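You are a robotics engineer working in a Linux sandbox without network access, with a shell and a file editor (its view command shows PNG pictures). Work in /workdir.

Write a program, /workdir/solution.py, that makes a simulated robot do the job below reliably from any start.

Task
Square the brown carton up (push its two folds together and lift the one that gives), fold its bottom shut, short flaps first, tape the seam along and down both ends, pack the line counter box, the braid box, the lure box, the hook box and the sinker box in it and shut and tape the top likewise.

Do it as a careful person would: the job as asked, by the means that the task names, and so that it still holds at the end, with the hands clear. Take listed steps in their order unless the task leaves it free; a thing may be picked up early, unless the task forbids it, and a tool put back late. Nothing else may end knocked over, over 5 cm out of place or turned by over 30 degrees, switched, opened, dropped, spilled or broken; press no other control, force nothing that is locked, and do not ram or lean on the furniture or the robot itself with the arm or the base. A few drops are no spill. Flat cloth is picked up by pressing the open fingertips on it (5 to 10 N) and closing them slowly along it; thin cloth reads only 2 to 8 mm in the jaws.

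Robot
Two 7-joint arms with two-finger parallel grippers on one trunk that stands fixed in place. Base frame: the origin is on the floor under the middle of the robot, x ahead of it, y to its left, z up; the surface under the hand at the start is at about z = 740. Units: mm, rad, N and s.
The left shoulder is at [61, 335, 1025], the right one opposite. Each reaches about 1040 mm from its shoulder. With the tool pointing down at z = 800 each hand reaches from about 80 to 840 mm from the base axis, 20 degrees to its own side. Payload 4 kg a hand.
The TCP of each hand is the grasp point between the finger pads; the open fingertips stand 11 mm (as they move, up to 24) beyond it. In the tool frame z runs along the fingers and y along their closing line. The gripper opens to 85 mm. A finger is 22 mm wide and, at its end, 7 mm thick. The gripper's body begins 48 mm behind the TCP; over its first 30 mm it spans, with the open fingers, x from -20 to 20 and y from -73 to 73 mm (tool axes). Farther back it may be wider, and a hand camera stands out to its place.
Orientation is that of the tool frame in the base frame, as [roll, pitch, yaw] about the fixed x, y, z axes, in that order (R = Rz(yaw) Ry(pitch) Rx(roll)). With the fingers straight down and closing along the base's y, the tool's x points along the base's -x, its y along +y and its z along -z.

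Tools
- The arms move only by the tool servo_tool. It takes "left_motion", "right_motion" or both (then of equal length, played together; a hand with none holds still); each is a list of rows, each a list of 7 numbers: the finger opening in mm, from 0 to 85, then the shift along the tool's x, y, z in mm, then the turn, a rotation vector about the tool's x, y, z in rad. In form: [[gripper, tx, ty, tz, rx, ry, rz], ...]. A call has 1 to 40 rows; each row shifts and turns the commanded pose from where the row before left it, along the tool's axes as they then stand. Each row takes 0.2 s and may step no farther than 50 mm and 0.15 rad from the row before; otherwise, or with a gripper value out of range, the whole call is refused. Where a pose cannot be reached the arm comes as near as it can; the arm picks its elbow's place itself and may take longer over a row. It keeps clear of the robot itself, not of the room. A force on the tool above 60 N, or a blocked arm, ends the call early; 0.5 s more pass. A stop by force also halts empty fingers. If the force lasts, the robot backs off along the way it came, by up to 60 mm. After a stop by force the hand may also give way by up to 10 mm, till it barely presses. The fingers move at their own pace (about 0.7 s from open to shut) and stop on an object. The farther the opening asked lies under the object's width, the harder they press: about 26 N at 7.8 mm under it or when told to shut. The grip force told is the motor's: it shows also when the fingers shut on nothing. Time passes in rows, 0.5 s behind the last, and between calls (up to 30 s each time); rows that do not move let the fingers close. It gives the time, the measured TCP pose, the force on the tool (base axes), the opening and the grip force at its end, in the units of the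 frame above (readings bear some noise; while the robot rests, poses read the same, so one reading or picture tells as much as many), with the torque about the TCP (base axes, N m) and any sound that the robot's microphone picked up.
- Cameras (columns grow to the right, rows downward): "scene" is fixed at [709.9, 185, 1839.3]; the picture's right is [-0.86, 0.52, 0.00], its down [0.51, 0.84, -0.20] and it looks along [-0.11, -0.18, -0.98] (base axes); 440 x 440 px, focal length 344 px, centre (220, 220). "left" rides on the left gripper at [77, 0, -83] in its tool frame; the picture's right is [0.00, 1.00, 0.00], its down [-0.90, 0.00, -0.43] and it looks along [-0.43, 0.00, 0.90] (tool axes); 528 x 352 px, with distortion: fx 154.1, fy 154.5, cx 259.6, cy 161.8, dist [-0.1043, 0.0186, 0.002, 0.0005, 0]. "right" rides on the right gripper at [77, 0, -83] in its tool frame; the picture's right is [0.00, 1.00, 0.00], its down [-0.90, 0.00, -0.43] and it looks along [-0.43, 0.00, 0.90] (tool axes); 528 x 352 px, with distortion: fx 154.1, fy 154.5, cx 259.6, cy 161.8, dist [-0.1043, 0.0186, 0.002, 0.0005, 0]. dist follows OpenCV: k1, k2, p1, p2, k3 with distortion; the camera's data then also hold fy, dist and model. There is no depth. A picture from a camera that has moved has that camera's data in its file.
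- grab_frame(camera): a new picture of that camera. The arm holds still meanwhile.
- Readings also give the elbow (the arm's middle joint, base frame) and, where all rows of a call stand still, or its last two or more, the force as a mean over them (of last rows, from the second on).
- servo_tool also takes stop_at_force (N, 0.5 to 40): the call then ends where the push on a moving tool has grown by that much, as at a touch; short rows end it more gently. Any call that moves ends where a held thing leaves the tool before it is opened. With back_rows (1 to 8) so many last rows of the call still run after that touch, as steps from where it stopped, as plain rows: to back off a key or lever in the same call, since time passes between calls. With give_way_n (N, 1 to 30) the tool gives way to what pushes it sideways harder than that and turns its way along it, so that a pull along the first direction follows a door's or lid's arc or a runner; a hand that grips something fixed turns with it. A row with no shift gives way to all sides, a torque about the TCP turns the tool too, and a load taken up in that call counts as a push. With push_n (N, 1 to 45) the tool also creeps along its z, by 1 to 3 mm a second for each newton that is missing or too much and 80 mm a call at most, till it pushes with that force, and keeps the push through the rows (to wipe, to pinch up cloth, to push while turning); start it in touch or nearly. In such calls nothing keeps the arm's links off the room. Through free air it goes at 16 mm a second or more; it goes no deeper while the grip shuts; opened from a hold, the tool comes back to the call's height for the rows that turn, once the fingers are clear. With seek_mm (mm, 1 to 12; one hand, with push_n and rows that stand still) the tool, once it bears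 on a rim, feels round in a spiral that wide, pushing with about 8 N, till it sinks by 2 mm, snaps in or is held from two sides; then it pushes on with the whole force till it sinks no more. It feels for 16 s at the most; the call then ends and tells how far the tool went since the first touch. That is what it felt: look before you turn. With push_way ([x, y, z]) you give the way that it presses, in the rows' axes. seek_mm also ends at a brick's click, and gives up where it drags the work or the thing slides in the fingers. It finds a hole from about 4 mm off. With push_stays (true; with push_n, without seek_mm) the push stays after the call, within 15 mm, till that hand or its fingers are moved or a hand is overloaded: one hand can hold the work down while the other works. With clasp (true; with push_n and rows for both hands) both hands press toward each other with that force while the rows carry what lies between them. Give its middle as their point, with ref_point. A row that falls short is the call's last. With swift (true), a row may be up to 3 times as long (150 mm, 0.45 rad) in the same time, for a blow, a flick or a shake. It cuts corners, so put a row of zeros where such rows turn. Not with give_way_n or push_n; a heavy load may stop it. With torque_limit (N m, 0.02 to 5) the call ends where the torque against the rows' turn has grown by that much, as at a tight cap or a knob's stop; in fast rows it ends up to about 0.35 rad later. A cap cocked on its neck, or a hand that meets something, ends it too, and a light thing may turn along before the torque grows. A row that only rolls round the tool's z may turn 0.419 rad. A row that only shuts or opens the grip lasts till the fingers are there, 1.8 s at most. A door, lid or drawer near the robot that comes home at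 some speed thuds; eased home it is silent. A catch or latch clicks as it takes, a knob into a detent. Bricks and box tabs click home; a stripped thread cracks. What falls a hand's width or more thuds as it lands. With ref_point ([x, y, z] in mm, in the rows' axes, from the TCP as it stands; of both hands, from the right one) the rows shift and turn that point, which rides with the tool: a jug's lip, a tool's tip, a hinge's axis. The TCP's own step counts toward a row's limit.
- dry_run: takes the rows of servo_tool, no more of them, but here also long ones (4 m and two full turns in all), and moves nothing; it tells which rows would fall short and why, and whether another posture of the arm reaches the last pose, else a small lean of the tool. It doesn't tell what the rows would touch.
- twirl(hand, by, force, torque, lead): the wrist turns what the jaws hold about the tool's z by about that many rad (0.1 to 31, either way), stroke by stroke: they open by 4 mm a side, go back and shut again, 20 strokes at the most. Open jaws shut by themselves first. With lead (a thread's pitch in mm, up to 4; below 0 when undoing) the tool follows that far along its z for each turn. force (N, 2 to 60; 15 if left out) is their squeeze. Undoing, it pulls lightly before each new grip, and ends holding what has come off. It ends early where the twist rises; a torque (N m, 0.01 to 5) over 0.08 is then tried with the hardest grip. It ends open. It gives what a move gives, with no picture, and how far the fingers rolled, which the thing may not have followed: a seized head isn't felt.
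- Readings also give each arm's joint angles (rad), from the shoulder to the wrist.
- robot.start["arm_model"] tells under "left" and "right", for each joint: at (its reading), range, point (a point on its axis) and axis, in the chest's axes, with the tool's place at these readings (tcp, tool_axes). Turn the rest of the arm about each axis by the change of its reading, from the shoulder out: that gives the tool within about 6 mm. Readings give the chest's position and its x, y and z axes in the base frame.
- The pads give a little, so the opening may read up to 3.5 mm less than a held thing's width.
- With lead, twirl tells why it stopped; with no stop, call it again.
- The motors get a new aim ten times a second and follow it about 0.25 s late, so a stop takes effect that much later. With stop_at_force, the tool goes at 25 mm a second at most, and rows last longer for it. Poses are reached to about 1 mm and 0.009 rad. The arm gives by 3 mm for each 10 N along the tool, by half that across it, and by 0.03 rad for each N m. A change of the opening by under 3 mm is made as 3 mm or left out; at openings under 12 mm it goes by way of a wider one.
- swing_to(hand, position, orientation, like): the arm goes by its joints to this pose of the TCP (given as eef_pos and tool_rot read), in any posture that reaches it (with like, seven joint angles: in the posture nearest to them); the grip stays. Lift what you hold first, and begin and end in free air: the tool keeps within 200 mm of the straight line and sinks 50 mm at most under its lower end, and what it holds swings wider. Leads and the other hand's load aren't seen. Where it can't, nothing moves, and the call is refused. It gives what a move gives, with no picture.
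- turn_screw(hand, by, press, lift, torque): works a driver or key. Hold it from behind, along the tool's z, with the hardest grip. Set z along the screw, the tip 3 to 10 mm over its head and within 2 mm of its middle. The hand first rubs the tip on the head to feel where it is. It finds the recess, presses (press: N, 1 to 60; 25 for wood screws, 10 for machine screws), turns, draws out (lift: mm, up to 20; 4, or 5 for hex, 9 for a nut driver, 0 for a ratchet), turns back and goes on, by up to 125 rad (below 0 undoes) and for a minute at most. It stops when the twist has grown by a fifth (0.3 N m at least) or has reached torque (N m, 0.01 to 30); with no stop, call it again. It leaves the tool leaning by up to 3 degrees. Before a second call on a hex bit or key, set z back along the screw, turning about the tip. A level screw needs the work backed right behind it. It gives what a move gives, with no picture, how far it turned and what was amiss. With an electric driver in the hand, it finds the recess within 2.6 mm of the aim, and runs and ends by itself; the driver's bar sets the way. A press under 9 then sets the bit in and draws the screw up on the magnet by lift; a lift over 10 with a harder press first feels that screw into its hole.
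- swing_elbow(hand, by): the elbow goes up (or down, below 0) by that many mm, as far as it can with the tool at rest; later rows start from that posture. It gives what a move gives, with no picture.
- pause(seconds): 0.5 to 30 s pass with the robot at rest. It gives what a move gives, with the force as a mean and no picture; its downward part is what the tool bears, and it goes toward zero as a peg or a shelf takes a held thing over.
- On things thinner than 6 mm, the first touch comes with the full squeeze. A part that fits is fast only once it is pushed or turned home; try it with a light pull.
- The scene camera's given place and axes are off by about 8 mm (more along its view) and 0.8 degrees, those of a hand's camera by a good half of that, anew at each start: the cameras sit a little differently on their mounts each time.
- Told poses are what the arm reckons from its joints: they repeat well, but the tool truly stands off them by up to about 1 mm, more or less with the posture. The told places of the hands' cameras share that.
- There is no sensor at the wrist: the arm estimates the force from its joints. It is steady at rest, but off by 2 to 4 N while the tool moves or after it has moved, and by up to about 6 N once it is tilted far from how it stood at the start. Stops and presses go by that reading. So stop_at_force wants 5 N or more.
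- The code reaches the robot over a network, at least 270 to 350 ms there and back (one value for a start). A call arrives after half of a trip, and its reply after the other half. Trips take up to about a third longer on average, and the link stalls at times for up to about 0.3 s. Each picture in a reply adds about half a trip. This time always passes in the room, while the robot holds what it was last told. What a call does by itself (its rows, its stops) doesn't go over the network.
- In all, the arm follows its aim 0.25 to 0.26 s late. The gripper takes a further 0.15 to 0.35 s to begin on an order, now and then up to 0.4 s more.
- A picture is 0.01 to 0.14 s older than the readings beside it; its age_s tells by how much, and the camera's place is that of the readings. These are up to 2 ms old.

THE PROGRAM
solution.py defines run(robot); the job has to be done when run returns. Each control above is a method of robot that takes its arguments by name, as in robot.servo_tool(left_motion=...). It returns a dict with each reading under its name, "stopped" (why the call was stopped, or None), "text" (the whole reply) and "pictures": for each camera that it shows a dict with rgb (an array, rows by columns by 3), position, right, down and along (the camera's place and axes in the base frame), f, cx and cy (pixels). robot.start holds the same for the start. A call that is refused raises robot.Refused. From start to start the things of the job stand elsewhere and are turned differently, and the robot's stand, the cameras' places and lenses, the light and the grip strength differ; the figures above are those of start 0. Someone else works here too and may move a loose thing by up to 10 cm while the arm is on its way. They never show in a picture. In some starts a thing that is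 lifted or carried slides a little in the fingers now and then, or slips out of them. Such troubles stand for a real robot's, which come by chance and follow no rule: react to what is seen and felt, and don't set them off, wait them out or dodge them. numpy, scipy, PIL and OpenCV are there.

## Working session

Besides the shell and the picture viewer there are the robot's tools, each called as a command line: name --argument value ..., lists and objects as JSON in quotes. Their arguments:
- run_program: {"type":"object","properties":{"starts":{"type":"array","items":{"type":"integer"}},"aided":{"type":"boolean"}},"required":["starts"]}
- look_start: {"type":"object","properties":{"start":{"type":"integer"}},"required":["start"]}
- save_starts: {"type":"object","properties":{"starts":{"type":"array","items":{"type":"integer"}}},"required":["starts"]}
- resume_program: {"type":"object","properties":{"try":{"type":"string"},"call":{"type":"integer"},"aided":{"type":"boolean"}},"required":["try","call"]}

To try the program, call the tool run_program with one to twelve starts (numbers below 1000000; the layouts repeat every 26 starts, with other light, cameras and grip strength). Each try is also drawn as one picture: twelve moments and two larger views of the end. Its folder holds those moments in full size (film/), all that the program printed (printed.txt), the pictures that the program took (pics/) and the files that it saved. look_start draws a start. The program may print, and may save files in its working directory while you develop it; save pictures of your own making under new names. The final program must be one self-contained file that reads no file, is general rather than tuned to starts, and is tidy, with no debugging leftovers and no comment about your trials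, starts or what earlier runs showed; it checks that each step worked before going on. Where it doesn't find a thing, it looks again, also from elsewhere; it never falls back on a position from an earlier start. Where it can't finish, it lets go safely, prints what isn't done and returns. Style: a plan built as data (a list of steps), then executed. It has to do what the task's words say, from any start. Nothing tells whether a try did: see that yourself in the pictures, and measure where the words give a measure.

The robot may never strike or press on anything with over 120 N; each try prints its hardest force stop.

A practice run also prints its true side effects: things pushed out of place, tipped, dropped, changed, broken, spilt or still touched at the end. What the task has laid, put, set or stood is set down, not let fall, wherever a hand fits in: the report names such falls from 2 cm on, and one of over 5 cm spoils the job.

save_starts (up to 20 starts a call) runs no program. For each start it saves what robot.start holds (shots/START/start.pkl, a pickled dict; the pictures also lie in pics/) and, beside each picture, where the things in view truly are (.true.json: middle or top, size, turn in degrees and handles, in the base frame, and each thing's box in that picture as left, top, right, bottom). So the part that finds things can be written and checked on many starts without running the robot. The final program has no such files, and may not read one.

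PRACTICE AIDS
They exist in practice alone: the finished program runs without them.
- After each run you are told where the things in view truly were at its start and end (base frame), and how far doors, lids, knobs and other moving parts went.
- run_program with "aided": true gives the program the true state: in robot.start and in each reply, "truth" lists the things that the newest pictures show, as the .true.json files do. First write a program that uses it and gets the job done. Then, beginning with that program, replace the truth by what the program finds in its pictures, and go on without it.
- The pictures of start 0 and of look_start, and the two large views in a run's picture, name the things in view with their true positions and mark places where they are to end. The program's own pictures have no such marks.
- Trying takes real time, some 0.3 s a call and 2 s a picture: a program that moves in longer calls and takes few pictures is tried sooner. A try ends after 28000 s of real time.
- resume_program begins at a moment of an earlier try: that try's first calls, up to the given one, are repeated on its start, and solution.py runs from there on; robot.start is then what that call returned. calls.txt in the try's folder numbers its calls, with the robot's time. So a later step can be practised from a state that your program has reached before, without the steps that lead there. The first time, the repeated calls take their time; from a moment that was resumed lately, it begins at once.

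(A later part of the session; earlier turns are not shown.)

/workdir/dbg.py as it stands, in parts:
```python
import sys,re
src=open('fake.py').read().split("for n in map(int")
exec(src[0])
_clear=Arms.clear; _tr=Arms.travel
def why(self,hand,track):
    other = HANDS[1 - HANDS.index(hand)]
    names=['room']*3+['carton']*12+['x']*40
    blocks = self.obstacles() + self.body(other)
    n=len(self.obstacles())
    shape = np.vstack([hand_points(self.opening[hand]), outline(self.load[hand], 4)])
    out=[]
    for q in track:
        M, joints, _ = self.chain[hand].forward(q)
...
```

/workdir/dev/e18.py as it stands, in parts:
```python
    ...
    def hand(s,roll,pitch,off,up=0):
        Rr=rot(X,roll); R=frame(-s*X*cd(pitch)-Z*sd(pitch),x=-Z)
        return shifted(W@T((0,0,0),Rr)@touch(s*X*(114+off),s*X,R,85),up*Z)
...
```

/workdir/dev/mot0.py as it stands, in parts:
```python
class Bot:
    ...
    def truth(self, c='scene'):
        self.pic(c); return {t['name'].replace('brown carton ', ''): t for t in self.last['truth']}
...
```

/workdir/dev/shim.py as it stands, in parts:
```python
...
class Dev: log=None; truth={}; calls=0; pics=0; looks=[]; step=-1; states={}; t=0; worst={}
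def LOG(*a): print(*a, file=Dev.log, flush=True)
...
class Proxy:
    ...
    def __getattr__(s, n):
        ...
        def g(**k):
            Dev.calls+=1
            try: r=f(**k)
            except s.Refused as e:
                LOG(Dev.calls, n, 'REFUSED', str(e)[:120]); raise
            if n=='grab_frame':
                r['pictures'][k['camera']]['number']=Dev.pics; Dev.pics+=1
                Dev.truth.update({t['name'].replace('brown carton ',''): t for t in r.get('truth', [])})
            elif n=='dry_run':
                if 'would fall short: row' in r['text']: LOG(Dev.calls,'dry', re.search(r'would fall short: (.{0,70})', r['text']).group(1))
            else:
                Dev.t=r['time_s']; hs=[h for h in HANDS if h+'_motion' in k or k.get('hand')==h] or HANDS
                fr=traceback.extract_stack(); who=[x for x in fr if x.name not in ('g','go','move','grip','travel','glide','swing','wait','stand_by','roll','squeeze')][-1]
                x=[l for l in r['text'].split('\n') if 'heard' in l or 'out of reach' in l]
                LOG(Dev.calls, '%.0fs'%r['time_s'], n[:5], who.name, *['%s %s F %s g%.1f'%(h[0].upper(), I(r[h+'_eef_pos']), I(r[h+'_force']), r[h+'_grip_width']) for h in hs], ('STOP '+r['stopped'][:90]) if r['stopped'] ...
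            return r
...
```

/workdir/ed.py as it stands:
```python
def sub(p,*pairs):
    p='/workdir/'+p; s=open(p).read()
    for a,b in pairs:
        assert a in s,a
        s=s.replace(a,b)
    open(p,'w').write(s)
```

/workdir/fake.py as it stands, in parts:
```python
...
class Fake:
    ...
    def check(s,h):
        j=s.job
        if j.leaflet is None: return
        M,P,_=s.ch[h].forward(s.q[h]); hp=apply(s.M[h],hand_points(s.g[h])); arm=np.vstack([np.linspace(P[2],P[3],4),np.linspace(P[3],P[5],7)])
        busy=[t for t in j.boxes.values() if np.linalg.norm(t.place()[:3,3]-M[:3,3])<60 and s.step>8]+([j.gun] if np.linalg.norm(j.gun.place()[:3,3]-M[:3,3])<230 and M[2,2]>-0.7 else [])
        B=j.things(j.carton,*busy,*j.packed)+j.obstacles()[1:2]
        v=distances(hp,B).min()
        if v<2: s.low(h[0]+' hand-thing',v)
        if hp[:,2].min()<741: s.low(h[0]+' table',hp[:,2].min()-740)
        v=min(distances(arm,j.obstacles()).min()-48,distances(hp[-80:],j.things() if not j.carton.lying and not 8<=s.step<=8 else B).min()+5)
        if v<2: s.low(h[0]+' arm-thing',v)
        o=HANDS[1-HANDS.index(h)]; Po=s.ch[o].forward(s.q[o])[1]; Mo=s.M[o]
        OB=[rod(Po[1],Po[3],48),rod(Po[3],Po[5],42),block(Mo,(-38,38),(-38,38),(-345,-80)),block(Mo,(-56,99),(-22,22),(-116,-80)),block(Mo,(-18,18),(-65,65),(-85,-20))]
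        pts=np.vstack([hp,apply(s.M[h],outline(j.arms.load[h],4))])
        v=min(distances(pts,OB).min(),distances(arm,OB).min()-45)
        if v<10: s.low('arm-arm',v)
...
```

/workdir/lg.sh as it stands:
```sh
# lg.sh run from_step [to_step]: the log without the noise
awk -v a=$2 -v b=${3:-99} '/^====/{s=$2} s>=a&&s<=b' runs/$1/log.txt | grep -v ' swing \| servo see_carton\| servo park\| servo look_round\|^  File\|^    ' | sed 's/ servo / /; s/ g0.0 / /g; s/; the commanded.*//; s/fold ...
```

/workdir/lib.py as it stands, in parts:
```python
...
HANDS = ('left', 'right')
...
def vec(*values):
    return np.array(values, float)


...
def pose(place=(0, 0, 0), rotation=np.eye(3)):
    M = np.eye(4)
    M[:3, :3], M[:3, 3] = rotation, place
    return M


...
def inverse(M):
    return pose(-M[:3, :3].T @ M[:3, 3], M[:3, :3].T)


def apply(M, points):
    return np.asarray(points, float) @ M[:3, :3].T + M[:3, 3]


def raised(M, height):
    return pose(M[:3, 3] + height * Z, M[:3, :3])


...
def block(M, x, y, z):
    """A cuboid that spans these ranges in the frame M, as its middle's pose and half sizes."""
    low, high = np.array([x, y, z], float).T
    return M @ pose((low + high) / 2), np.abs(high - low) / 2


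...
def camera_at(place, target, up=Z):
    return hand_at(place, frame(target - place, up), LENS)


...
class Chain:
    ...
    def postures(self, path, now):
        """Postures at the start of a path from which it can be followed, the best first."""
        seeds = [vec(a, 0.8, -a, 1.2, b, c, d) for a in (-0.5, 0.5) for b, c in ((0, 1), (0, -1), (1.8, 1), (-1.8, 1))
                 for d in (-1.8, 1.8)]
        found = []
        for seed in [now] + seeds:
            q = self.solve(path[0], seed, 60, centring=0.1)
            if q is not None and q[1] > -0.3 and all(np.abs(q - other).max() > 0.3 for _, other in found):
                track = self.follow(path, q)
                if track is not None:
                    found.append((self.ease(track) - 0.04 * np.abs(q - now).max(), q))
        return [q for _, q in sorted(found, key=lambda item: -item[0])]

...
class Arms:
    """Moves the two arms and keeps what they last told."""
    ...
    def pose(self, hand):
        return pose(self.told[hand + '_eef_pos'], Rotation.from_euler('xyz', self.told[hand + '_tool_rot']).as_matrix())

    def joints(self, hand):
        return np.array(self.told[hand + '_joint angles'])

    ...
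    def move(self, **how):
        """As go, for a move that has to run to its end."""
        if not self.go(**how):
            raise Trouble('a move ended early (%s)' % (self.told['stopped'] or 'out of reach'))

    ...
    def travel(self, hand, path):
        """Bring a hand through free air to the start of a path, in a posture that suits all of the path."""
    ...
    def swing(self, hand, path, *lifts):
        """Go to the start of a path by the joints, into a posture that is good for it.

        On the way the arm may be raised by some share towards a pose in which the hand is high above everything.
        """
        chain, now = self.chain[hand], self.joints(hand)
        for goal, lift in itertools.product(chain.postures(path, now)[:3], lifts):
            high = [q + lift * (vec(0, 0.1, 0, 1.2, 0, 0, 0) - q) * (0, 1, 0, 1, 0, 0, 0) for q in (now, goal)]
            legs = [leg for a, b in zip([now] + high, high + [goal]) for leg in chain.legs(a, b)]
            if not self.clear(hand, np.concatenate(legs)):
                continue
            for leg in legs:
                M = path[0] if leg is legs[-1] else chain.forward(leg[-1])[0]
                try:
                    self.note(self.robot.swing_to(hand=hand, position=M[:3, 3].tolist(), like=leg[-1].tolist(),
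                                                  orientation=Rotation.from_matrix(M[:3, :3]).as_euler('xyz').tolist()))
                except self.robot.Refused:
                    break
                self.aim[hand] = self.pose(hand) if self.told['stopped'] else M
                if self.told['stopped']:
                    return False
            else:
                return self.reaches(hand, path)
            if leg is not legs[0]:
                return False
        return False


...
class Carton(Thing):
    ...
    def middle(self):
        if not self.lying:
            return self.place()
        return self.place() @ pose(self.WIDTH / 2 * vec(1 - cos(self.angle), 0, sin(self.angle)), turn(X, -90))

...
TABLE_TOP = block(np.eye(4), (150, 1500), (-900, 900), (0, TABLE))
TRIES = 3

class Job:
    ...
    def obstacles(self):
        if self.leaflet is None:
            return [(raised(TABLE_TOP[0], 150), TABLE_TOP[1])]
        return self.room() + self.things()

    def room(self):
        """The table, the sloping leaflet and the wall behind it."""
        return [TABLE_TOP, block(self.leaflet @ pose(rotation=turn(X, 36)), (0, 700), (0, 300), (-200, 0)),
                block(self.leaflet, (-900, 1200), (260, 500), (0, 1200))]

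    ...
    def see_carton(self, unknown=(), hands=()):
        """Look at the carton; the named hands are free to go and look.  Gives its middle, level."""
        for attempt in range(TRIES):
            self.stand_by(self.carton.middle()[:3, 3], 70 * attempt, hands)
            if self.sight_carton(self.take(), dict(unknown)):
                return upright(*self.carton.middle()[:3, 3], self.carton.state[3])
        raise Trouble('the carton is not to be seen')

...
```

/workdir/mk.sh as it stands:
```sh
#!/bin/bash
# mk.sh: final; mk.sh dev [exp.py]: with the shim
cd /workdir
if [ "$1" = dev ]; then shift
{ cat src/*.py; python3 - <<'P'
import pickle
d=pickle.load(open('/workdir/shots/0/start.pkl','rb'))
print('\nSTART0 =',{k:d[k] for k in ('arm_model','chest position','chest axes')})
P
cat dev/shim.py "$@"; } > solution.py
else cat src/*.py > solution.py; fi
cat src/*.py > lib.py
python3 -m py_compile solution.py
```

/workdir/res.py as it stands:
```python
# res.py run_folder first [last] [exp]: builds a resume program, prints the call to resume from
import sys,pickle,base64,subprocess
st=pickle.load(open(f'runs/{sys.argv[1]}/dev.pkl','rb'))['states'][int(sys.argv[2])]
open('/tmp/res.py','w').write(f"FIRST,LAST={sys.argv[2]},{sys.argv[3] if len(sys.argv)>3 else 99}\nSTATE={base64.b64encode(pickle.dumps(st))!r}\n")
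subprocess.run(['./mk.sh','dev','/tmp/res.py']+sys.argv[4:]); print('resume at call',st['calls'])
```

resume_program --try "034_start4" --call 127 --aided true

```text
start 4: the program ran to its end; ended at 614 s after 136 calls; force stops 0; side effects: none; picture: runs/035_start4/film.png
truly, at the start (base frame, mm): line counter box middle [513.0, -251.0, 760.0], turned 64.0 degrees; brown carton inside top [619.0, 230.0, 818.0], turned -135.0 degrees; braid box middle [497.0, -80.0, 758.0], turned -42.0 degrees; lure box middle [428.0, -128.0, 754.0], turned 106.0 degrees; hook box middle [606.0, -115.0, 752.0], turned -115.0 degrees; sinker box middle [336.0, 93.0, 754.0], turned 129.0 degrees; brown carton left bottom flap middle [615.0, 283.0, 748.0], turned to 0.0 degrees (shut 90.0, open 0.0); brown carton front bottom flap middle [588.0, 261.0, 742.0], turned to 0.0 degrees (shut 90.0, open 0.0); brown carton back bottom flap middle [482.0, 155.0, 751.0], turned to 0.0 degrees (shut 90.0, open 0.0); brown carton left wall middle [675.0, 223.0, 748.0], turned to 2.0 degrees (shut 90.0, open 0.0); brown carton back wall middle [545.0, 92.0, 751.0], turned to 178.0 degrees (shut 90.0, open 0.0); brown carton left top flap middle [735.0, 163.0, 748.0], turned to 0.0 degrees (shut 90.0, open 0.0); brown carton front top flap middle [713.0, 135.0, 742.0], turned to 0.0 degrees (shut 90.0, open 0.0); brown carton back top flap middle [607.0, 29.0, 751.0], turned to 0.0 degrees (shut 90.0, open 0.0)
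truly, at the end (base frame, mm): brown carton middle [679.0, 141.0, 792.0], turned -89.0 degrees; line counter box middle [634.0, 93.0, 767.0], turned 92.0 degrees; brown carton inside top [602.0, 140.0, 748.0], turned -89.0 degrees; braid box middle [502.0, -70.0, 758.0], turned -29.0 degrees; lure box middle [428.0, -128.0, 754.0], turned 106.0 degrees; hook box middle [606.0, -115.0, 752.0], turned -115.0 degrees; sinker box middle [336.0, 93.0, 754.0], turned 129.0 degrees; brown carton right top flap middle [604.0, 28.0, 877.0], turned to -0.0 degrees (shut 90.0, open 0.0); brown carton right wall middle [603.0, 28.0, 792.0], turned to 89.8 degrees (shut 90.0, open 0.0); brown carton right bottom flap middle [603.0, 66.0, 746.0], turned to 89.9 degrees (shut 90.0, open 0.0); brown carton back top flap middle [526.0, 139.0, 881.0], turned to 1.0 degrees (shut 90.0, open 0.0); brown carton back wall middle [526.0, 139.0, 792.0], turned to 90.2 degrees (shut 90.0, open 0.0); brown carton back bottom flap middle [564.0, 139.0, 742.0], turned to 90.2 degrees (shut 90.0, open 0.0); brown carton front top flap middle [678.0, 141.0, 881.0], turned to 1.1 degrees (shut 90.0, open 0.0); brown carton front bottom flap middle [641.0, 140.0, 742.0], turned to 90.3 degrees (shut 90.0, open 0.0); brown carton left bottom flap middle [602.0, 213.0, 746.0], turned to 90.0 degrees (shut 90.0, open 0.0)
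truly, parts that move: brown carton left bottom flap turns from 90 (shut) to 0 (open) degrees: 0 at the start, 0 to 110.2 on the way, 90 at the end; brown carton front bottom flap turns from 90 (shut) to 0 (open) degrees: 0 at the start, 0 to 90.3 on the way, 90.3 at the end; brown carton back bottom flap turns from 90 (shut) to 0 (open) degrees: 0 at the start, -0.7 to 90.3 on the way, 90.2 at the end; brown carton left wall turns from 90 (shut) to 0 (open) degrees: 2 at the start, 2 to 91 on the way, 89.8 at the end; brown carton back wall turns from 90 (shut) to 0 (open) degrees: 178 at the start, 89 to 178 on the way, 90.2 at the end; brown carton left top flap turns from 90 (shut) to 0 (open) degrees: 0 at the start, 0 to 0 on the way, -0 at the end; brown carton front top flap turns from 90 (shut) to 0 (open) degrees: 0 at the start, 0 to 3.6 on the way, 1.1 at the end; brown carton back top flap turns from 90 (shut) to 0 (open) degrees: 0 at the start, 0 to 4.1 on the way, 1 at the end
bad carton look 6 step 7
FAILED step 10 Trouble('a move ended early (stopped in row 5 (left hand): the held thing left the tool; the commanded pose is now the measured one)')
```

```bash
cd /workdir && W=190 bash lg.sh 035_start4 5
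```

```text
==== 7 tape the bottom
  SEE carton #0  1s a0.68  583 153 97 | 90 88 53 87 51 err [-0.7  0.1  0.1] | 0 1 0 -1 -2 tilt 0 
134 364s hold_flaps R 598 194 1009 F 2 -2 -2 
135 369s hold_flaps R 571 191 935 F 1 -1 11 
  SEE carton #1  0s a0.60  564 152 97 | 90 89 83 89 91 err [ 0.6 -0.2 -0.2] | 0 -0 -1 -1 1 tilt 0 
140 375s fetch_gun L 826 277 841 F 2 -1 2 g60.5 
  SEE tape gun #2  0s a70 34 [ 970.2  165.   312.6] 
143 377s fetch_gun L 855 246 808 F 1 0 1 g60.5 
144 379s fetch_gun L 883 214 774 F 1 -2 3 g60.5 
145 382s fetch_gun L 884 213 774 F 2 -1 4 g22.4 
146 385s fetch_gun L 868 231 943 F 3 -0 -3 g22.4 
149 swing_to REFUSED it found no way there; nothing moved
150 swing_to REFUSED it found no way there; nothing moved
152 swing_to REFUSED it found no way there; nothing moved
153 swing_to REFUSED it found no way there; nothing moved
156 swing_to REFUSED it found no way there; nothing moved
158 409s fetch_gun L 580 -35 1097 F 1 1 -0 g22.1 
  SEE held #3 tape gun (array([ 3.8, -3.7, -2.1, -0.4,  0.5, -1.7]), '50 22') None
161 418s run_tape L 564 56 1132 F 0 -1 5 g22.4  heard: rip, rip, rip
162 423s run_tape R 429 176 959 F 1 -0 1 
163 432s run_tape L 528 363 1082 F 1 -1 6 g22.1  heard: rip, rip, rip, rip, rip
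164 434s run_tape R 553 90 954 F -2 -2 -2 
165 437s run_tape R 554 90 934 F -1 -1 8 
  SEE carton #4  1s a0.43  565 153 97 | 90 90 87 85 89 err [ 0.5  0.9 -0.1] | -0 -0 -4 -5 -1 tilt 0 
169 445s run_tape L 524 427 995 F 1 4 1 g22.1  heard: rip, rip, rip
170 448s run_tape L 526 402 1020 F 1 4 -2 g22.1 
171 450s run_tape L 528 382 1035 F 2 4 -2 g22.1 
172 451s run_tape L 530 368 1045 F -0 5 -1 g22.1  heard: snap
173 454s run_tape L 526 406 1092 F 2 1 -1 g22.1 
174 456s run_tape R 452 79 1014 F 1 -2 -2 
176 462s lay_gun_down L 869 233 948 F 0 1 -1 g22.1 
177 464s lay_gun_down L 883 216 805 F 2 -1 0 g22.1 
178 467s lay_gun_down L 884 216 779 F 0 -0 -0 g22.1 
179 469s let_go L 884 216 779 F 0 0 2 g59.9 
180 471s lay_gun_down L 827 278 848 F 2 -0 3 g59.9 
  SEE tape gun #5  0s a70 34 [967.5 165.9 -47.7] 
184 476s taped L 506 433 943 F 1 -1 4 g59.9 
186 482s taped R 570 -135 946 F -2 -2 2 
  SEE carton #6  1s a0.51  564 155 98 | 90 90 90 81 89 err [ 2.6 -0.1  0.2] | 0 -0 -1 -9 -1 tilt 0 BAD
==== 8 turn the carton over
  SEE carton #8  1s a0.54  565 152 98 | 90 90 83 90 83 err [ 0.2 -0.5  0.1] | 0 0 -7 0 -7 tilt 0 
201 512s turn_over L 547 288 871 F 2 -0 2 g84.8 R 583 16 872 F 2 -0 0 g84.0 
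202 514s turn_over L 548 280 871 F 1 3 2 g85.1 R 582 25 872 F -0 -6 -1 g85.1 
203 516s turn_over L 549 279 912 F 0 3 2 g85.1 R 583 25 911 F 1 -6 -2 g85.1 
204 525s turn_over L 591 269 942 F 2 3 1 g85.1 R 592 12 943 F -0 -10 0 g85.1 
205 527s turn_over L 590 269 819 F 1 4 3 g85.1 R 592 12 819 F 0 -7 0 g85.1 
206 529s turn_over L 591 269 800 F 2 3 4 g85.1 R 592 11 799 F -1 -8 -0 g85.1 
207 532s turn_over L 590 320 870 F 1 -2 3 g84.8 R 590 -39 870 F 1 -3 -1 g85.1 
  SEE carton #9  0s a0.54  590 141 90 | 90 1 1 -1 -1 err [ 1.2  0.6  0.2] | -0 1 0 -1 -2 tilt 0 
==== 9 pack the line counter box
  SEE carton #10  0s a0.54  590 141 90 | 90 1 2 -2 -1 err [ 1.4  0.6  0.2] | -0 1 0 -2 -2 tilt 0 
  SEE line counter box #11  0s a71 41 [ 513.6 -251.2   64.4] err [ 0.1 -0.6  0.   0.4  0. ]
224 548s take_box R 514 -252 874 F 0 -2 -2 g68.3 
  SEE line counter box #12  0s a78 66 [ 513.  -252.9   64.3] err [-1.7 -0.9  0.   0.3  0. ]
227 551s take_box R 513 -253 819 F 1 -1 1 g68.3 
228 554s take_box R 513 -253 784 F 0 -1 1 g68.3 
229 556s take_box R 513 -253 784 F 1 -0 1 g51.2 
230 558s take_box R 512 -253 874 F -1 1 -4 g51.2 
232 562s pack R 608 94 984 F 2 -3 -0 g51.2 
  SEE carton #13  0s a0.49  590 140 91 | 90 1 2 -0 0 err [-0.3  0.7  0.7] | 0 1 1 -0 -1 tilt 0 
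  SEE held #14 line counter box (array([-0.4,  0. ,  0.4,  0. ,  0. ,  0.5]), '62 62') ('true centre in fit', array([ 2.4,  0.3, -0.1]), 'in nominal', array([ 2. ,  0.3,  0.2]))
237 566s pack R 608 93 984 F 0 -2 0 g51.2 
238 568s pack R 608 93 856 F 0 1 -0 g51.2 
239 572s pack R 608 92 801 F -2 0 -1 g51.2 
240 574s let_go R 608 93 802 F -3 0 0 g58.8 
241 576s sweep R 609 93 842 F 0 -2 -0 g58.8 
242 578s sweep R 609 93 842 F 0 -3 -0 
243 580s sweep R 582 93 826 F 1 -1 -0 
244 582s sweep R 582 93 805 F -2 -0 1 STOP stopped in row 6 (right hand): the force on the tool changed by as much as was asked; the 
245 584s sweep R 612 93 955 F 0 0 -2 
  inside li -45 -22 169 y0 t16;
==== 10 pack the braid box
  SEE carton #15  1s a0.49  602 138 91 | 91 -0 3 2 2 err [-1.8  0.2 -0.1] | 1 -0 2 2 1 tilt 0 
  SEE braid box #16  0s a70 51 [497.8 -80.7 139.9] err [-1.1  0.1  0.   1.9  0. ]
  SEE braid box #17  0s a79 47 [498.7 -78.1 138.5] err [ 0.1 -2.6  0.   0.5  0. ]
260 608s take_box L 499 -78 815 F -0 1 2 g68.0 
261 610s take_box L 498 -78 779 F 1 0 2 g68.0 
262 612s take_box L 498 -78 780 F 1 0 2 g51.2 
263 614s take_box L 499 -78 870 F 0 -0 2 g47.9 STOP stopped in row 5 (left hand): the held thing left the tool
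Traceback (most recent call last):
<run_path>.Trouble: a move ended early (stopped in row 5 (left hand): the held thing left the tool
```

```bash
cd /workdir; cat > lk.py <<'E'
# lk.py run look[:cam]... : sheet of the pictures of looks
import sys,pickle,glob,cv2,numpy as np
run=sys.argv[1]; D=pickle.load(open(f'runs/{run}/dev.pkl','rb')); P=sorted(glob.glob(f'runs/{run}/pics/*.png'))
n=max(v[1] for l in D['looks'] for v in l['views'])+1; P=P[-n:]
ims=[]
for a in sys.argv[2:]:
    k,_,c=a.partition(':')
    for cam,i,_ in D['looks'][int(k)]['views']:
        if not c or cam[0] in c:
            assert cam in P[i],(cam,P[i]); im=cv2.imread(P[i])
            if cam=='scene': im=cv2.resize(im[90:330,40:400],(528,352),interpolation=cv2.INTER_CUBIC)
            cv2.putText(im,f'{k}{cam[0]}',(4,16),0,0.6,(0,255,255),2); ims.append(im)
cols=2 if len(ims) in (2,4) else min(3,len(ims)); ims+=[ims[0]*0]*(-len(ims)%cols)
cv2.imwrite('v.png',np.vstack([np.hstack(ims[i:i+cols]) for i in range(0,len(ims),cols)]))
E
ls runs/035_start4/pics | head -4; ls runs/035_start4/pics/*.png | wc -l; python lk.py 035_start4 7 15:sr
```

```text
159_right.json
159_right.png
162_scene.json
162_scene.png
47
```

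View /workdir/v.png

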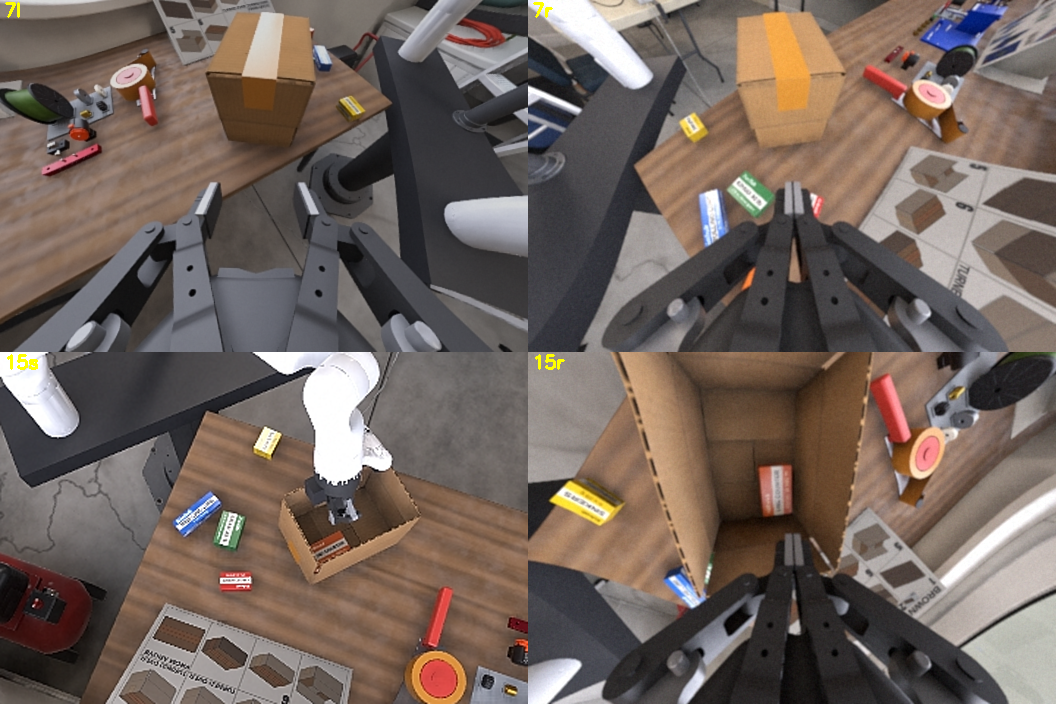

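```bash
cd /workdir && cat > dev/x1.py <<'E'
LAST=0
def extra(job):
    a=job.arms; a.aim={h:a.pose(h) for h in HANDS}; W=job.carton.middle()
    a.travel('left',[W@camera_at(vec(230,-20,260),vec(-40,0,0))])
    job.see_carton(); W=job.carton.middle(); LOG(apply(inverse(W),Dev.truth['line counter box']['centre']), np.round(inverse(W)@a.aim['right'],2))
    for k in range(9):
        a.move(right=raised(a.aim['right'],-4),speed=20,rest=3)
    job.see_carton(); W=job.carton.middle(); LOG(apply(inverse(W),Dev.truth['line counter box']['centre']))
E
python res.py 035_start4 10 0 dev/x1.py
```

```text
resume at call 245
```

resume_program --try "035_start4" --call 243 --aided true

```text
start 4: the program ran to its end; ended at 606 s after 17 calls; force stops 0; side effects: none; picture: runs/036_start4/film.png
truly, at the start (base frame, mm): line counter box middle [513.0, -251.0, 760.0], turned 64.0 degrees; brown carton inside top [619.0, 230.0, 818.0], turned -135.0 degrees; braid box middle [497.0, -80.0, 758.0], turned -42.0 degrees; lure box middle [428.0, -128.0, 754.0], turned 106.0 degrees; hook box middle [606.0, -115.0, 752.0], turned -115.0 degrees; sinker box middle [336.0, 93.0, 754.0], turned 129.0 degrees; brown carton left bottom flap middle [615.0, 283.0, 748.0], turned to 0.0 degrees (shut 90.0, open 0.0); brown carton front bottom flap middle [588.0, 261.0, 742.0], turned to 0.0 degrees (shut 90.0, open 0.0); brown carton back bottom flap middle [482.0, 155.0, 751.0], turned to 0.0 degrees (shut 90.0, open 0.0); brown carton left wall middle [675.0, 223.0, 748.0], turned to 2.0 degrees (shut 90.0, open 0.0); brown carton back wall middle [545.0, 92.0, 751.0], turned to 178.0 degrees (shut 90.0, open 0.0); brown carton left top flap middle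 [735.0, 163.0, 748.0], turned to 0.0 degrees (shut 90.0, open 0.0); brown carton front top flap middle [713.0, 135.0, 742.0], turned to 0.0 degrees (shut 90.0, open 0.0); brown carton back top flap middle [607.0, 29.0, 751.0], turned to 0.0 degrees (shut 90.0, open 0.0)
truly, at the end (base frame, mm): brown carton middle [678.0, 140.0, 792.0], turned -89.0 degrees; line counter box middle [634.0, 95.0, 767.0], turned 90.0 degrees; brown carton inside top [601.0, 139.0, 748.0], turned -89.0 degrees; braid box middle [497.0, -80.0, 758.0], turned -42.0 degrees; lure box middle [428.0, -128.0, 754.0], turned 106.0 degrees; hook box middle [606.0, -115.0, 752.0], turned -115.0 degrees; sinker box middle [336.0, 93.0, 754.0], turned 129.0 degrees; brown carton right top flap middle [603.0, 27.0, 877.0], turned to -0.0 degrees (shut 90.0, open 0.0); brown carton front top flap middle [677.0, 140.0, 881.0], turned to 0.7 degrees (shut 90.0, open 0.0); brown carton back top flap middle [525.0, 137.0, 881.0], turned to 1.0 degrees (shut 90.0, open 0.0); brown carton left top flap middle [599.0, 250.0, 877.0], turned to -0.0 degrees (shut 90.0, open 0.0); brown carton right wall middle [603.0, 27.0, 792.0], turned to 89.8 degrees (shut 90.0, open 0.0); brown carton back wall middle [524.0, 137.0, 792.0], turned to 90.2 degrees (shut 90.0, open 0.0); brown carton right bottom flap middle [602.0, 65.0, 746.0], turned to 89.9 degrees (shut 90.0, open 0.0); brown carton front bottom flap middle [640.0, 139.0, 742.0], turned to 90.2 degrees (shut 90.0, open 0.0); brown carton left wall middle [599.0, 250.0, 792.0], turned to 89.8 degrees (shut 90.0, open 0.0)
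truly, parts that move: brown carton left bottom flap turns from 90 (shut) to 0 (open) degrees: 0 at the start, 0 to 90 on the way, 89.9 at the end; brown carton front bottom flap turns from 90 (shut) to 0 (open) degrees: 0 at the start, 0 to 90.3 on the way, 90.2 at the end; brown carton back bottom flap turns from 90 (shut) to 0 (open) degrees: 0 at the start, 0 to 90.3 on the way, 90.2 at the end; brown carton left wall turns from 90 (shut) to 0 (open) degrees: 2 at the start, 2 to 90.1 on the way, 89.8 at the end; brown carton back wall turns from 90 (shut) to 0 (open) degrees: 178 at the start, 89.9 to 178 on the way, 90.2 at the end; brown carton left top flap turns from 90 (shut) to 0 (open) degrees: 0 at the start, 0 to 0 on the way, -0 at the end; brown carton front top flap turns from 90 (shut) to 0 (open) degrees: 0 at the start, 0 to 3.5 on the way, 0.7 at the end; brown carton back top flap turns from 90 (shut) to 0 (open) degrees: 0 at the start, 0 to 1.6 on the way, 1 at the end
done -1
```

```bash
cd /workdir && cut -c1-150 runs/036_start4/log.txt; python lk.py 036_start4 0:lr 1:lr
```

```text
247 587s servo extra L 608 366 938 F 1 -1 2 g84.8 
  SEE carton #0  1s a0.46  601 138 91 | 91 -2 3 0 2 err [-0.2 -0.1 -0.4] | 1 -2 2 0 1 tilt 0 
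[-43.6 -32.6 -25. ] [[  1.    0.    0.  -46.8]
 [  0.   -1.   -0.3  -9.4]
 [  0.    0.3  -1.  163.1]
 [  0.    0.    0.    1. ]]
251 591s servo extra R 612 92 951 F -2 0 -0 g0.0 
252 593s servo extra R 612 93 947 F -1 0 0 g0.0 
253 594s servo extra R 612 92 943 F 1 -1 2 g0.0 
254 596s servo extra R 612 92 939 F -1 -2 0 g0.0 
255 598s servo extra R 612 93 935 F -2 -1 0 g0.0 
256 599s servo extra R 612 93 931 F -1 0 2 g0.0 
257 601s servo extra R 612 93 927 F -1 -2 1 g0.0 
258 603s servo extra R 612 93 922 F 0 -0 2 g0.0 
259 604s servo extra R 612 93 918 F 1 -2 0 g0.0 
  SEE carton #1  0s a0.47  601 137 91 | 91 -2 4 1 2 err [-1.2  0.4 -0.2] | 1 -2 3 1 2 tilt 0 
[-42.6 -32.7 -25.5]
```

```bash
cd /workdir && sed -n '106,116p' runs/035_start4/calls.txt; grep -c . runs/035_start4/calls.txt; grep -n "^23[5-9]\|^24[0-3]" runs/035_start4/calls.txt; sed -i "s/LOG(Dev.calls, n, 'REFUSED', str(e)\[:120\]); raise/Dev.calls-=1; LOG(Dev.calls, n, 'REFUSED', str(e)[:60], I(k.get('position',[])), I(10*np.array(k.get('like',[]))),'from',I(10*Dev.job.arms.joints(k.get('hand','left')))); raise/" dev/shim.py; python res.py 035_start4 10 0 dev/x1.py
```

```text
106 266.0 s dry_run
107 269.2 s servo_tool
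108 269.6 s dry_run
109 272.9 s servo_tool
110 273.2 s grab_frame
111 273.8 s grab_frame
112 274.4 s grab_frame
113 278.6 s servo_tool
114 285.3 s servo_tool
115 286.9 s servo_tool
116 287.3 s grab_frame
258
235:235 574.0 s servo_tool
236:236 575.7 s servo_tool
237:237 578.1 s servo_tool
238:238 579.6 s servo_tool
239:239 581.6 s servo_tool
240:240 584.5 s servo_tool
241:241 584.8 s grab_frame
242:242 585.4 s grab_frame
243:243 585.9 s grab_frame
resume at call 245
```

resume_program --try "035_start4" --call 238 --aided true

```text
start 4: the program ran to its end; ended at 601 s after 17 calls; force stops 0; side effects: pc counter is still touched; picture: runs/037_start4/film.png
truly, at the start (base frame, mm): line counter box middle [513.0, -251.0, 760.0], turned 64.0 degrees; brown carton inside top [619.0, 230.0, 818.0], turned -135.0 degrees; braid box middle [497.0, -80.0, 758.0], turned -42.0 degrees; lure box middle [428.0, -128.0, 754.0], turned 106.0 degrees; hook box middle [606.0, -115.0, 752.0], turned -115.0 degrees; sinker box middle [336.0, 93.0, 754.0], turned 129.0 degrees; brown carton left bottom flap middle [615.0, 283.0, 748.0], turned to 0.0 degrees (shut 90.0, open 0.0); brown carton front bottom flap middle [588.0, 261.0, 742.0], turned to 0.0 degrees (shut 90.0, open 0.0); brown carton back bottom flap middle [482.0, 155.0, 751.0], turned to 0.0 degrees (shut 90.0, open 0.0); brown carton left wall middle [675.0, 223.0, 748.0], turned to 2.0 degrees (shut 90.0, open 0.0); brown carton back wall middle [545.0, 92.0, 751.0], turned to 178.0 degrees (shut 90.0, open 0.0); brown carton left top flap middle [735.0, 163.0, 748.0], turned to 0.0 degrees (shut 90.0, open 0.0); brown carton front top flap middle [713.0, 135.0, 742.0],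 turned to 0.0 degrees (shut 90.0, open 0.0); brown carton back top flap middle [607.0, 29.0, 751.0], turned to 0.0 degrees (shut 90.0, open 0.0)
truly, at the end (base frame, mm): brown carton middle [353.0, 80.0, 866.0], turned -68.0 degrees; line counter box middle [618.0, 94.0, 760.0], turned 91.0 degrees; brown carton inside top [424.0, 109.0, 911.0], turned -68.0 degrees; braid box middle [524.0, -120.0, 758.0], turned -67.0 degrees; lure box middle [428.0, -128.0, 754.0], turned 106.0 degrees; hook box middle [606.0, -115.0, 752.0], turned -115.0 degrees; brown carton back top flap middle [496.0, 138.0, 778.0], turned to -0.8 degrees (shut 90.0, open 0.0); brown carton back wall middle [496.0, 138.0, 866.0], turned to 90.1 degrees (shut 90.0, open 0.0); brown carton right top flap middle [466.0, 5.0, 782.0], turned to 0.5 degrees (shut 90.0, open 0.0); brown carton right wall middle [466.0, 5.0, 866.0], turned to 89.9 degrees (shut 90.0, open 0.0); brown carton right bottom flap middle [452.0, 41.0, 915.0], turned to 87.2 degrees (shut 90.0, open 0.0); brown carton back bottom flap middle [468.0, 126.0, 940.0], turned to 52.5 degrees (shut 90.0, open 0.0); red tape gun middle [752.0, 72.0, 769.0], turned 24.0 degrees; brown carton left top flap middle [383.0, 213.0, 782.0], turned to -0.0 degrees (shut 90.0, open 0.0); brown carton left bottom flap middle [397.0, 177.0, 915.0], turned to 87.2 degrees (shut 90.0, open 0.0); brown carton left wall middle [383.0, 213.0, 866.0], turned to 89.9 degrees (shut 90.0, open 0.0)
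truly, parts that move: brown carton left bottom flap turns from 90 (shut) to 0 (open) degrees: 0 at the start, 0 to 90 on the way, 87.2 at the end; brown carton front bottom flap turns from 90 (shut) to 0 (open) degrees: 0 at the start, 0 to 84 on the way, 52.5 at the end; brown carton back bottom flap turns from 90 (shut) to 0 (open) degrees: 0 at the start, 0 to 90.3 on the way, 52.5 at the end; brown carton left wall turns from 90 (shut) to 0 (open) degrees: 2 at the start, 2 to 90.3 on the way, 89.9 at the end; brown carton back wall turns from 90 (shut) to 0 (open) degrees: 178 at the start, 89.7 to 178 on the way, 90.1 at the end; brown carton left top flap turns from 90 (shut) to 0 (open) degrees: 0 at the start, 0 to 0 on the way, -0 at the end; brown carton front top flap turns from 90 (shut) to 0 (open) degrees: 0 at the start, 0 to 2 on the way, 2 at the end; brown carton back top flap turns from 90 (shut) to 0 (open) degrees: 0 at the start, -0.8 to 2 on the way, -0.8 at the end
bad carton look 0 step -1
done -1
```

```bash
cd /workdir && cut -c1-150 runs/037_start4/log.txt; python lk.py 037_start4 0:lr 1:lr
```

```text
247 581s servo extra L 609 363 936 F 1 -0 2 g85.1 
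  SEE carton #0 FAIL 2s a0.12  590 140 91 | 90 1 2 -0 0 err [  29.  -166.2  -21.3] | 0 -86 -50 -88 -52 tilt 0 BAD
[ -86.2 -173.9 -106.3] [[   0.9   -0.4   -0.   -74.3]
 [  -0.4   -0.9    0.  -140.6]
 [  -0.    -0.    -1.   -40.4]
 [   0.     0.     0.     1. ]]
251 586s servo extra R 582 93 822 F -1 -1 0 g0.0 
252 588s servo extra R 583 93 818 F -1 -2 1 g0.0 
253 590s servo extra R 582 92 814 F -1 1 1 g0.0 
254 591s servo extra R 583 92 810 F -2 0 -1 g0.0 
255 593s servo extra R 583 92 806 F -0 -1 1 g0.0 
256 595s servo extra R 583 93 802 F -0 -0 1 g0.0 
257 596s servo extra R 582 93 798 F 0 -0 3 g0.0 
258 598s servo extra R 583 93 798 F -2 -2 5 g0.0 
259 600s servo extra R 583 93 797 F -3 -2 10 g0.0 
  SEE carton #1  0s a0.59  423 111 112 | 90 84 53 87 52 err [ 1.7  0.6  0.3] | -0 -3 0 0 -0 tilt 0 
[ -88.6 -174.1 -106.4]
```

View /workdir/runs/037_start4/film.png

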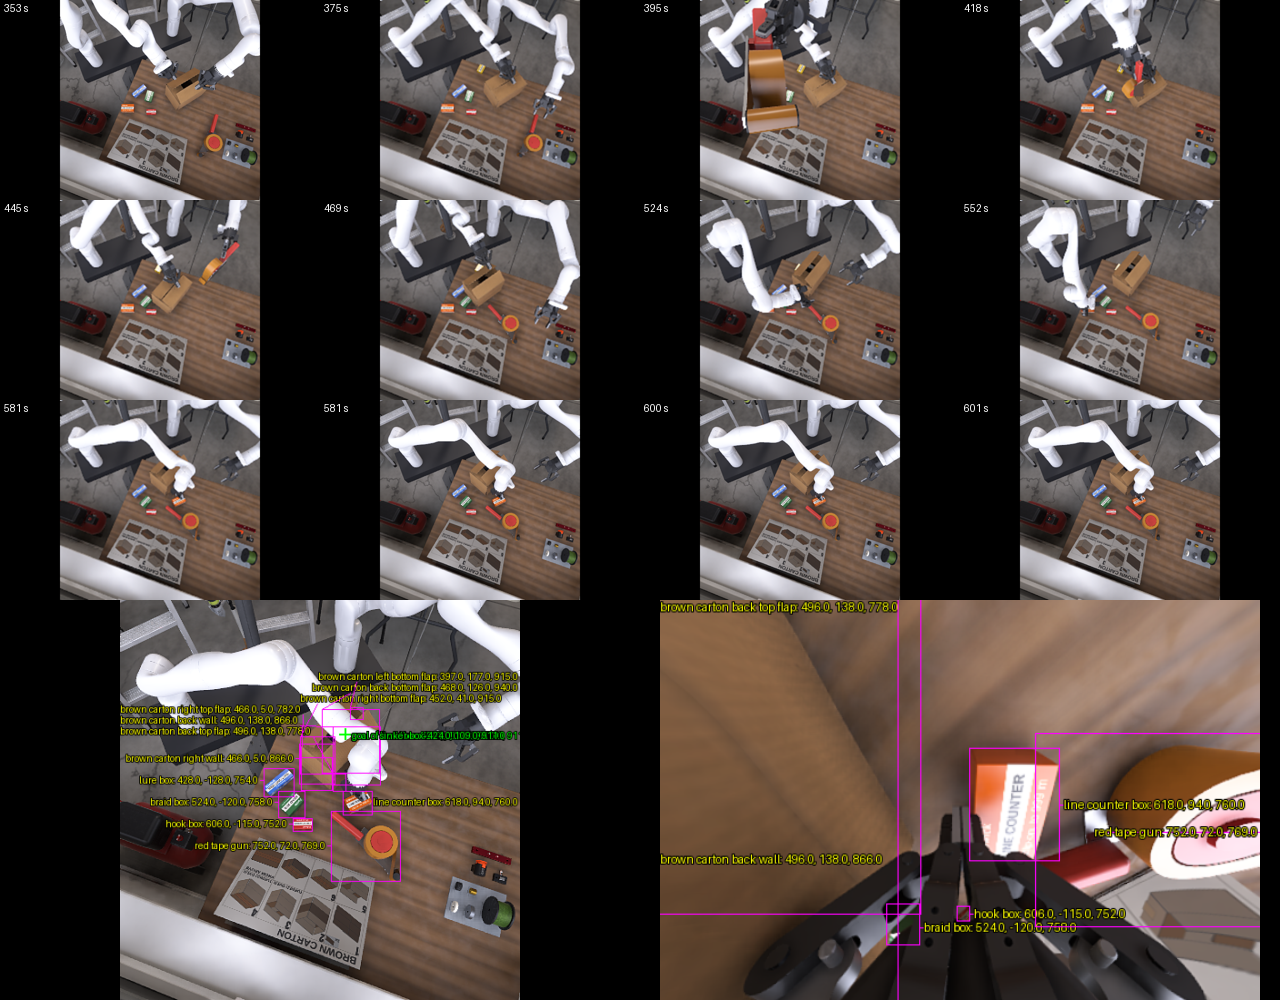

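```bash
cd /workdir; for r in 035 036 037; do sed -n '144,160p' runs/${r}_start4/calls.txt | awk '{printf "%s:%s:%s ", $1,$2,substr($4,1,2)}'; echo; done; sed -n '/^146/,/^158/p' runs/035_start4/log.txt | cut -c1-120
```

```text
144:379.2:se 145:382.1:se 146:385.3:se 147:388.6:sw 148:394.4:sw 149:397.0:sw 150:399.4:sw 151:405.0:sw 152:405.7:dr 153:408.9:se 154:409.2:gr 155:409.8:gr 156:418.4:se 157:423.2:se 158:431.9:se 159:434.4:se 160:436.9:se 
144:379.2:se 145:382.1:se 146:385.3:se 147:388.6:sw 148:394.4:sw 149:396.2:sw 150:397.7:sw 151:403.4:sw 152:403.8:dr 153:407.0:se 154:407.4:gr 155:407.9:gr 156:416.5:se 157:421.1:se 158:430.0:se 159:432.6:se 160:435.1:se 
144:379.2:se 145:382.1:se 146:385.3:se 147:388.6:sw 148:394.6:sw 149:396.4:sw 150:398.6:sw 151:404.9:sw 152:405.2:dr 153:408.6:se 154:409.0:gr 155:409.5:gr 156:418.1:se 157:422.7:se 158:431.4:se 159:433.9:se 160:436.4:se 
146 385s servo fetch_gun L 868 231 943 F 3 -0 -3 g22.4 
147 389s swing fetch_gun L 753 138 1332 F 2 -1 -2 g22.4 
148 394s swing fetch_gun L 617 -136 1557 F 0 -2 0 g22.4 
149 swing_to REFUSED it found no way there; nothing moved
150 swing_to REFUSED it found no way there; nothing moved
151 397s swing fetch_gun L 480 -152 1648 F 2 -2 -1 g22.4 
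152 swing_to REFUSED it found no way there; nothing moved
153 swing_to REFUSED it found no way there; nothing moved
154 399s swing fetch_gun L 403 -161 1682 F 1 -2 -2 g22.4 
155 405s swing fetch_gun L 384 -230 1437 F 1 -1 -0 g22.4 
156 swing_to REFUSED it found no way there; nothing moved
158 409s servo fetch_gun L 580 -35 1097 F 1 1 -0 g22.1 
```

```bash
cd /workdir && export OMP_NUM_THREADS=1 && python - <<'E'
from ed import sub
sub('src/20_arms.py',(" - 0.04 * np.abs(q - now).max()"," - 0.07 * np.abs(q - now)[:6].max() - 0.01 * abs(q - now)[6]"),
 ("vec(0, 0.1, 0, 1.2, 0, 0, 0)","vec(0, 0.3, 0, 1.3, 0, 0, 0)"))
sub('src/50_job.py',('''        """The table, the sloping leaflet and the wall behind it."""
        return [TABLE_TOP, ''','''        """The table, the space of the camera overhead, the sloping leaflet and the wall behind it."""
        return [TABLE_TOP, OVERHEAD, '''),("TRIES = 3","OVERHEAD = block(np.eye(4), (-500, 1500), (-900, 900), (1560, 2500))\nTRIES = 3"),
 ("[(raised(TABLE_TOP[0], 150), TABLE_TOP[1])]","[(raised(TABLE_TOP[0], 150), TABLE_TOP[1]), OVERHEAD]"))
sub('fake.py',("j.obstacles()[1:2]","j.obstacles()[2:3]"))
open('dbg.py','w').write('''import sys,re
src=open('fake.py').read().split("for n in map(int")
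exec(src[0])
_tr=Arms.travel
def travel(self,hand,path):
    f=self.robot; n=f.sw; q=self.joints(hand); _tr(self,hand,path)
    if f.sw>n:
        who=[x for x in traceback.extract_stack() if x.filename.endswith('lib.py') and x.name!='stand_by'][-1]
        print('  ',f.step,who.name[:12],hand[0],f.sw-n,' '.join('%d'%v for v in q*10),'>',' '.join('%d'%v for v in self.joints(hand)*10))
Arms.travel=travel
exec("for n in map(int"+src[1])
''')
E
./mk.sh dev; python dbg.py 4 2
```

```text
   4 stand_up l 5 -15 5 -11 18 -3 11 17 > -5 11 2 19 18 -17 15
   5 fold_short_f l 1 -3 3 6 16 22 -16 -9 > -2 6 0 12 24 -14 20
   6 fold_long_fl l 2 0 5 1 12 25 -14 17 > 3 7 2 8 -2 15 -1
   7 fetch_gun l 4 -1 10 0 9 -10 9 15 > 3 6 -9 12 -20 -12 -13
   7 lay_gun_down l 2 -13 9 -17 17 -24 -7 -5 > -1 10 0 9 -9 8 14
   8 turn_over l 3 -7 8 -1 13 -6 14 22 > -3 9 1 13 21 -15 24
   8 turn_over r 1 5 8 11 17 16 -17 -7 > 3 9 4 15 16 -14 24
   10 take_box l 4 -5 5 7 17 22 -18 -4 > 6 8 -3 11 2 11 -1
   12 take_box l 4 4 8 1 8 -1 16 -19 > 4 11 -4 5 -28 -14 -18
   14 fold_short_f r 1 0 2 8 21 21 -15 -5 > 2 7 1 14 22 -10 19
   16 see_carton l 2 -4 10 -11 11 -28 -11 11 > -11 4 -5 17 -5 12 20
   16 hold_flaps r 1 7 4 0 17 29 -3 25 > 9 10 -2 13 18 12 -23
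   16 fetch_gun l 2 -2 10 -3 9 -6 7 13 > 3 7 -9 14 -18 -11 -15
   16 lay_gun_down l 2 -13 10 -16 18 -21 -6 -6 > -1 10 0 9 -9 8 14
   16 taped r 3 10 8 -3 19 18 14 -27 > 0 7 2 17 18 -11 -6
4 slide [0. 0. 0.] r11 gun [0. 0. 0.] [590. 140.  90.] [590. 140.  90.] sw 37 10s 6 fold_long_flaps arm-arm 4; 15 fold_long_flaps arm-arm 4;
   3 see_carton l 2 1 10 -6 6 -22 -14 18 > -13 4 -11 18 -4 9 16
   4 stand_up l 5 -13 4 -11 18 -4 9 16 > -3 11 1 20 16 -17 15
   5 fold_short_f l 1 -1 3 5 16 22 -15 -10 > 2 7 8 13 19 -16 21
   6 fold_long_fl l 1 5 7 9 10 20 -16 17 > 4 8 3 6 28 -15 27
   7 see_carton l 1 2 7 1 9 24 -13 15 > 0 3 8 16 21 -16 -10
   8 turn_over l 1 0 8 8 15 18 -17 -6 > -2 9 1 14 19 -14 23
   8 turn_over r 1 1 9 7 13 17 -17 -8 > 0 10 1 11 19 -14 22
   10 take_box l 3 -6 5 6 17 22 -18 -5 > 10 10 2 7 29 -13 -1
   10 pack l 3 10 10 2 7 29 -13 -1 > 9 9 13 11 21 -13 17
   11 take_box l 2 9 9 13 11 21 -13 17 > 11 4 1 20 -5 0 4
   14 fold_short_f r 1 -1 2 7 21 21 -14 -6 > 0 8 0 12 24 -11 18
   16 fetch_gun l 4 1 11 4 6 -12 8 11 > 5 8 -7 9 11 12 18
   16 taped r 4 18 12 12 21 26 2 22 > 1 9 7 15 17 -16 -6
2 slide [-1. 41. 30.] r6 gun [ 0.  0. 21.] [640.  50.  95.] [650.  50.  90.] sw 29 10s 6 fold_long_flaps arm-arm 3; 7 fetch_gun arm-arm 8; 7 run_tape arm-arm 6; 15 fold_long_flaps arm-arm 3;
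```

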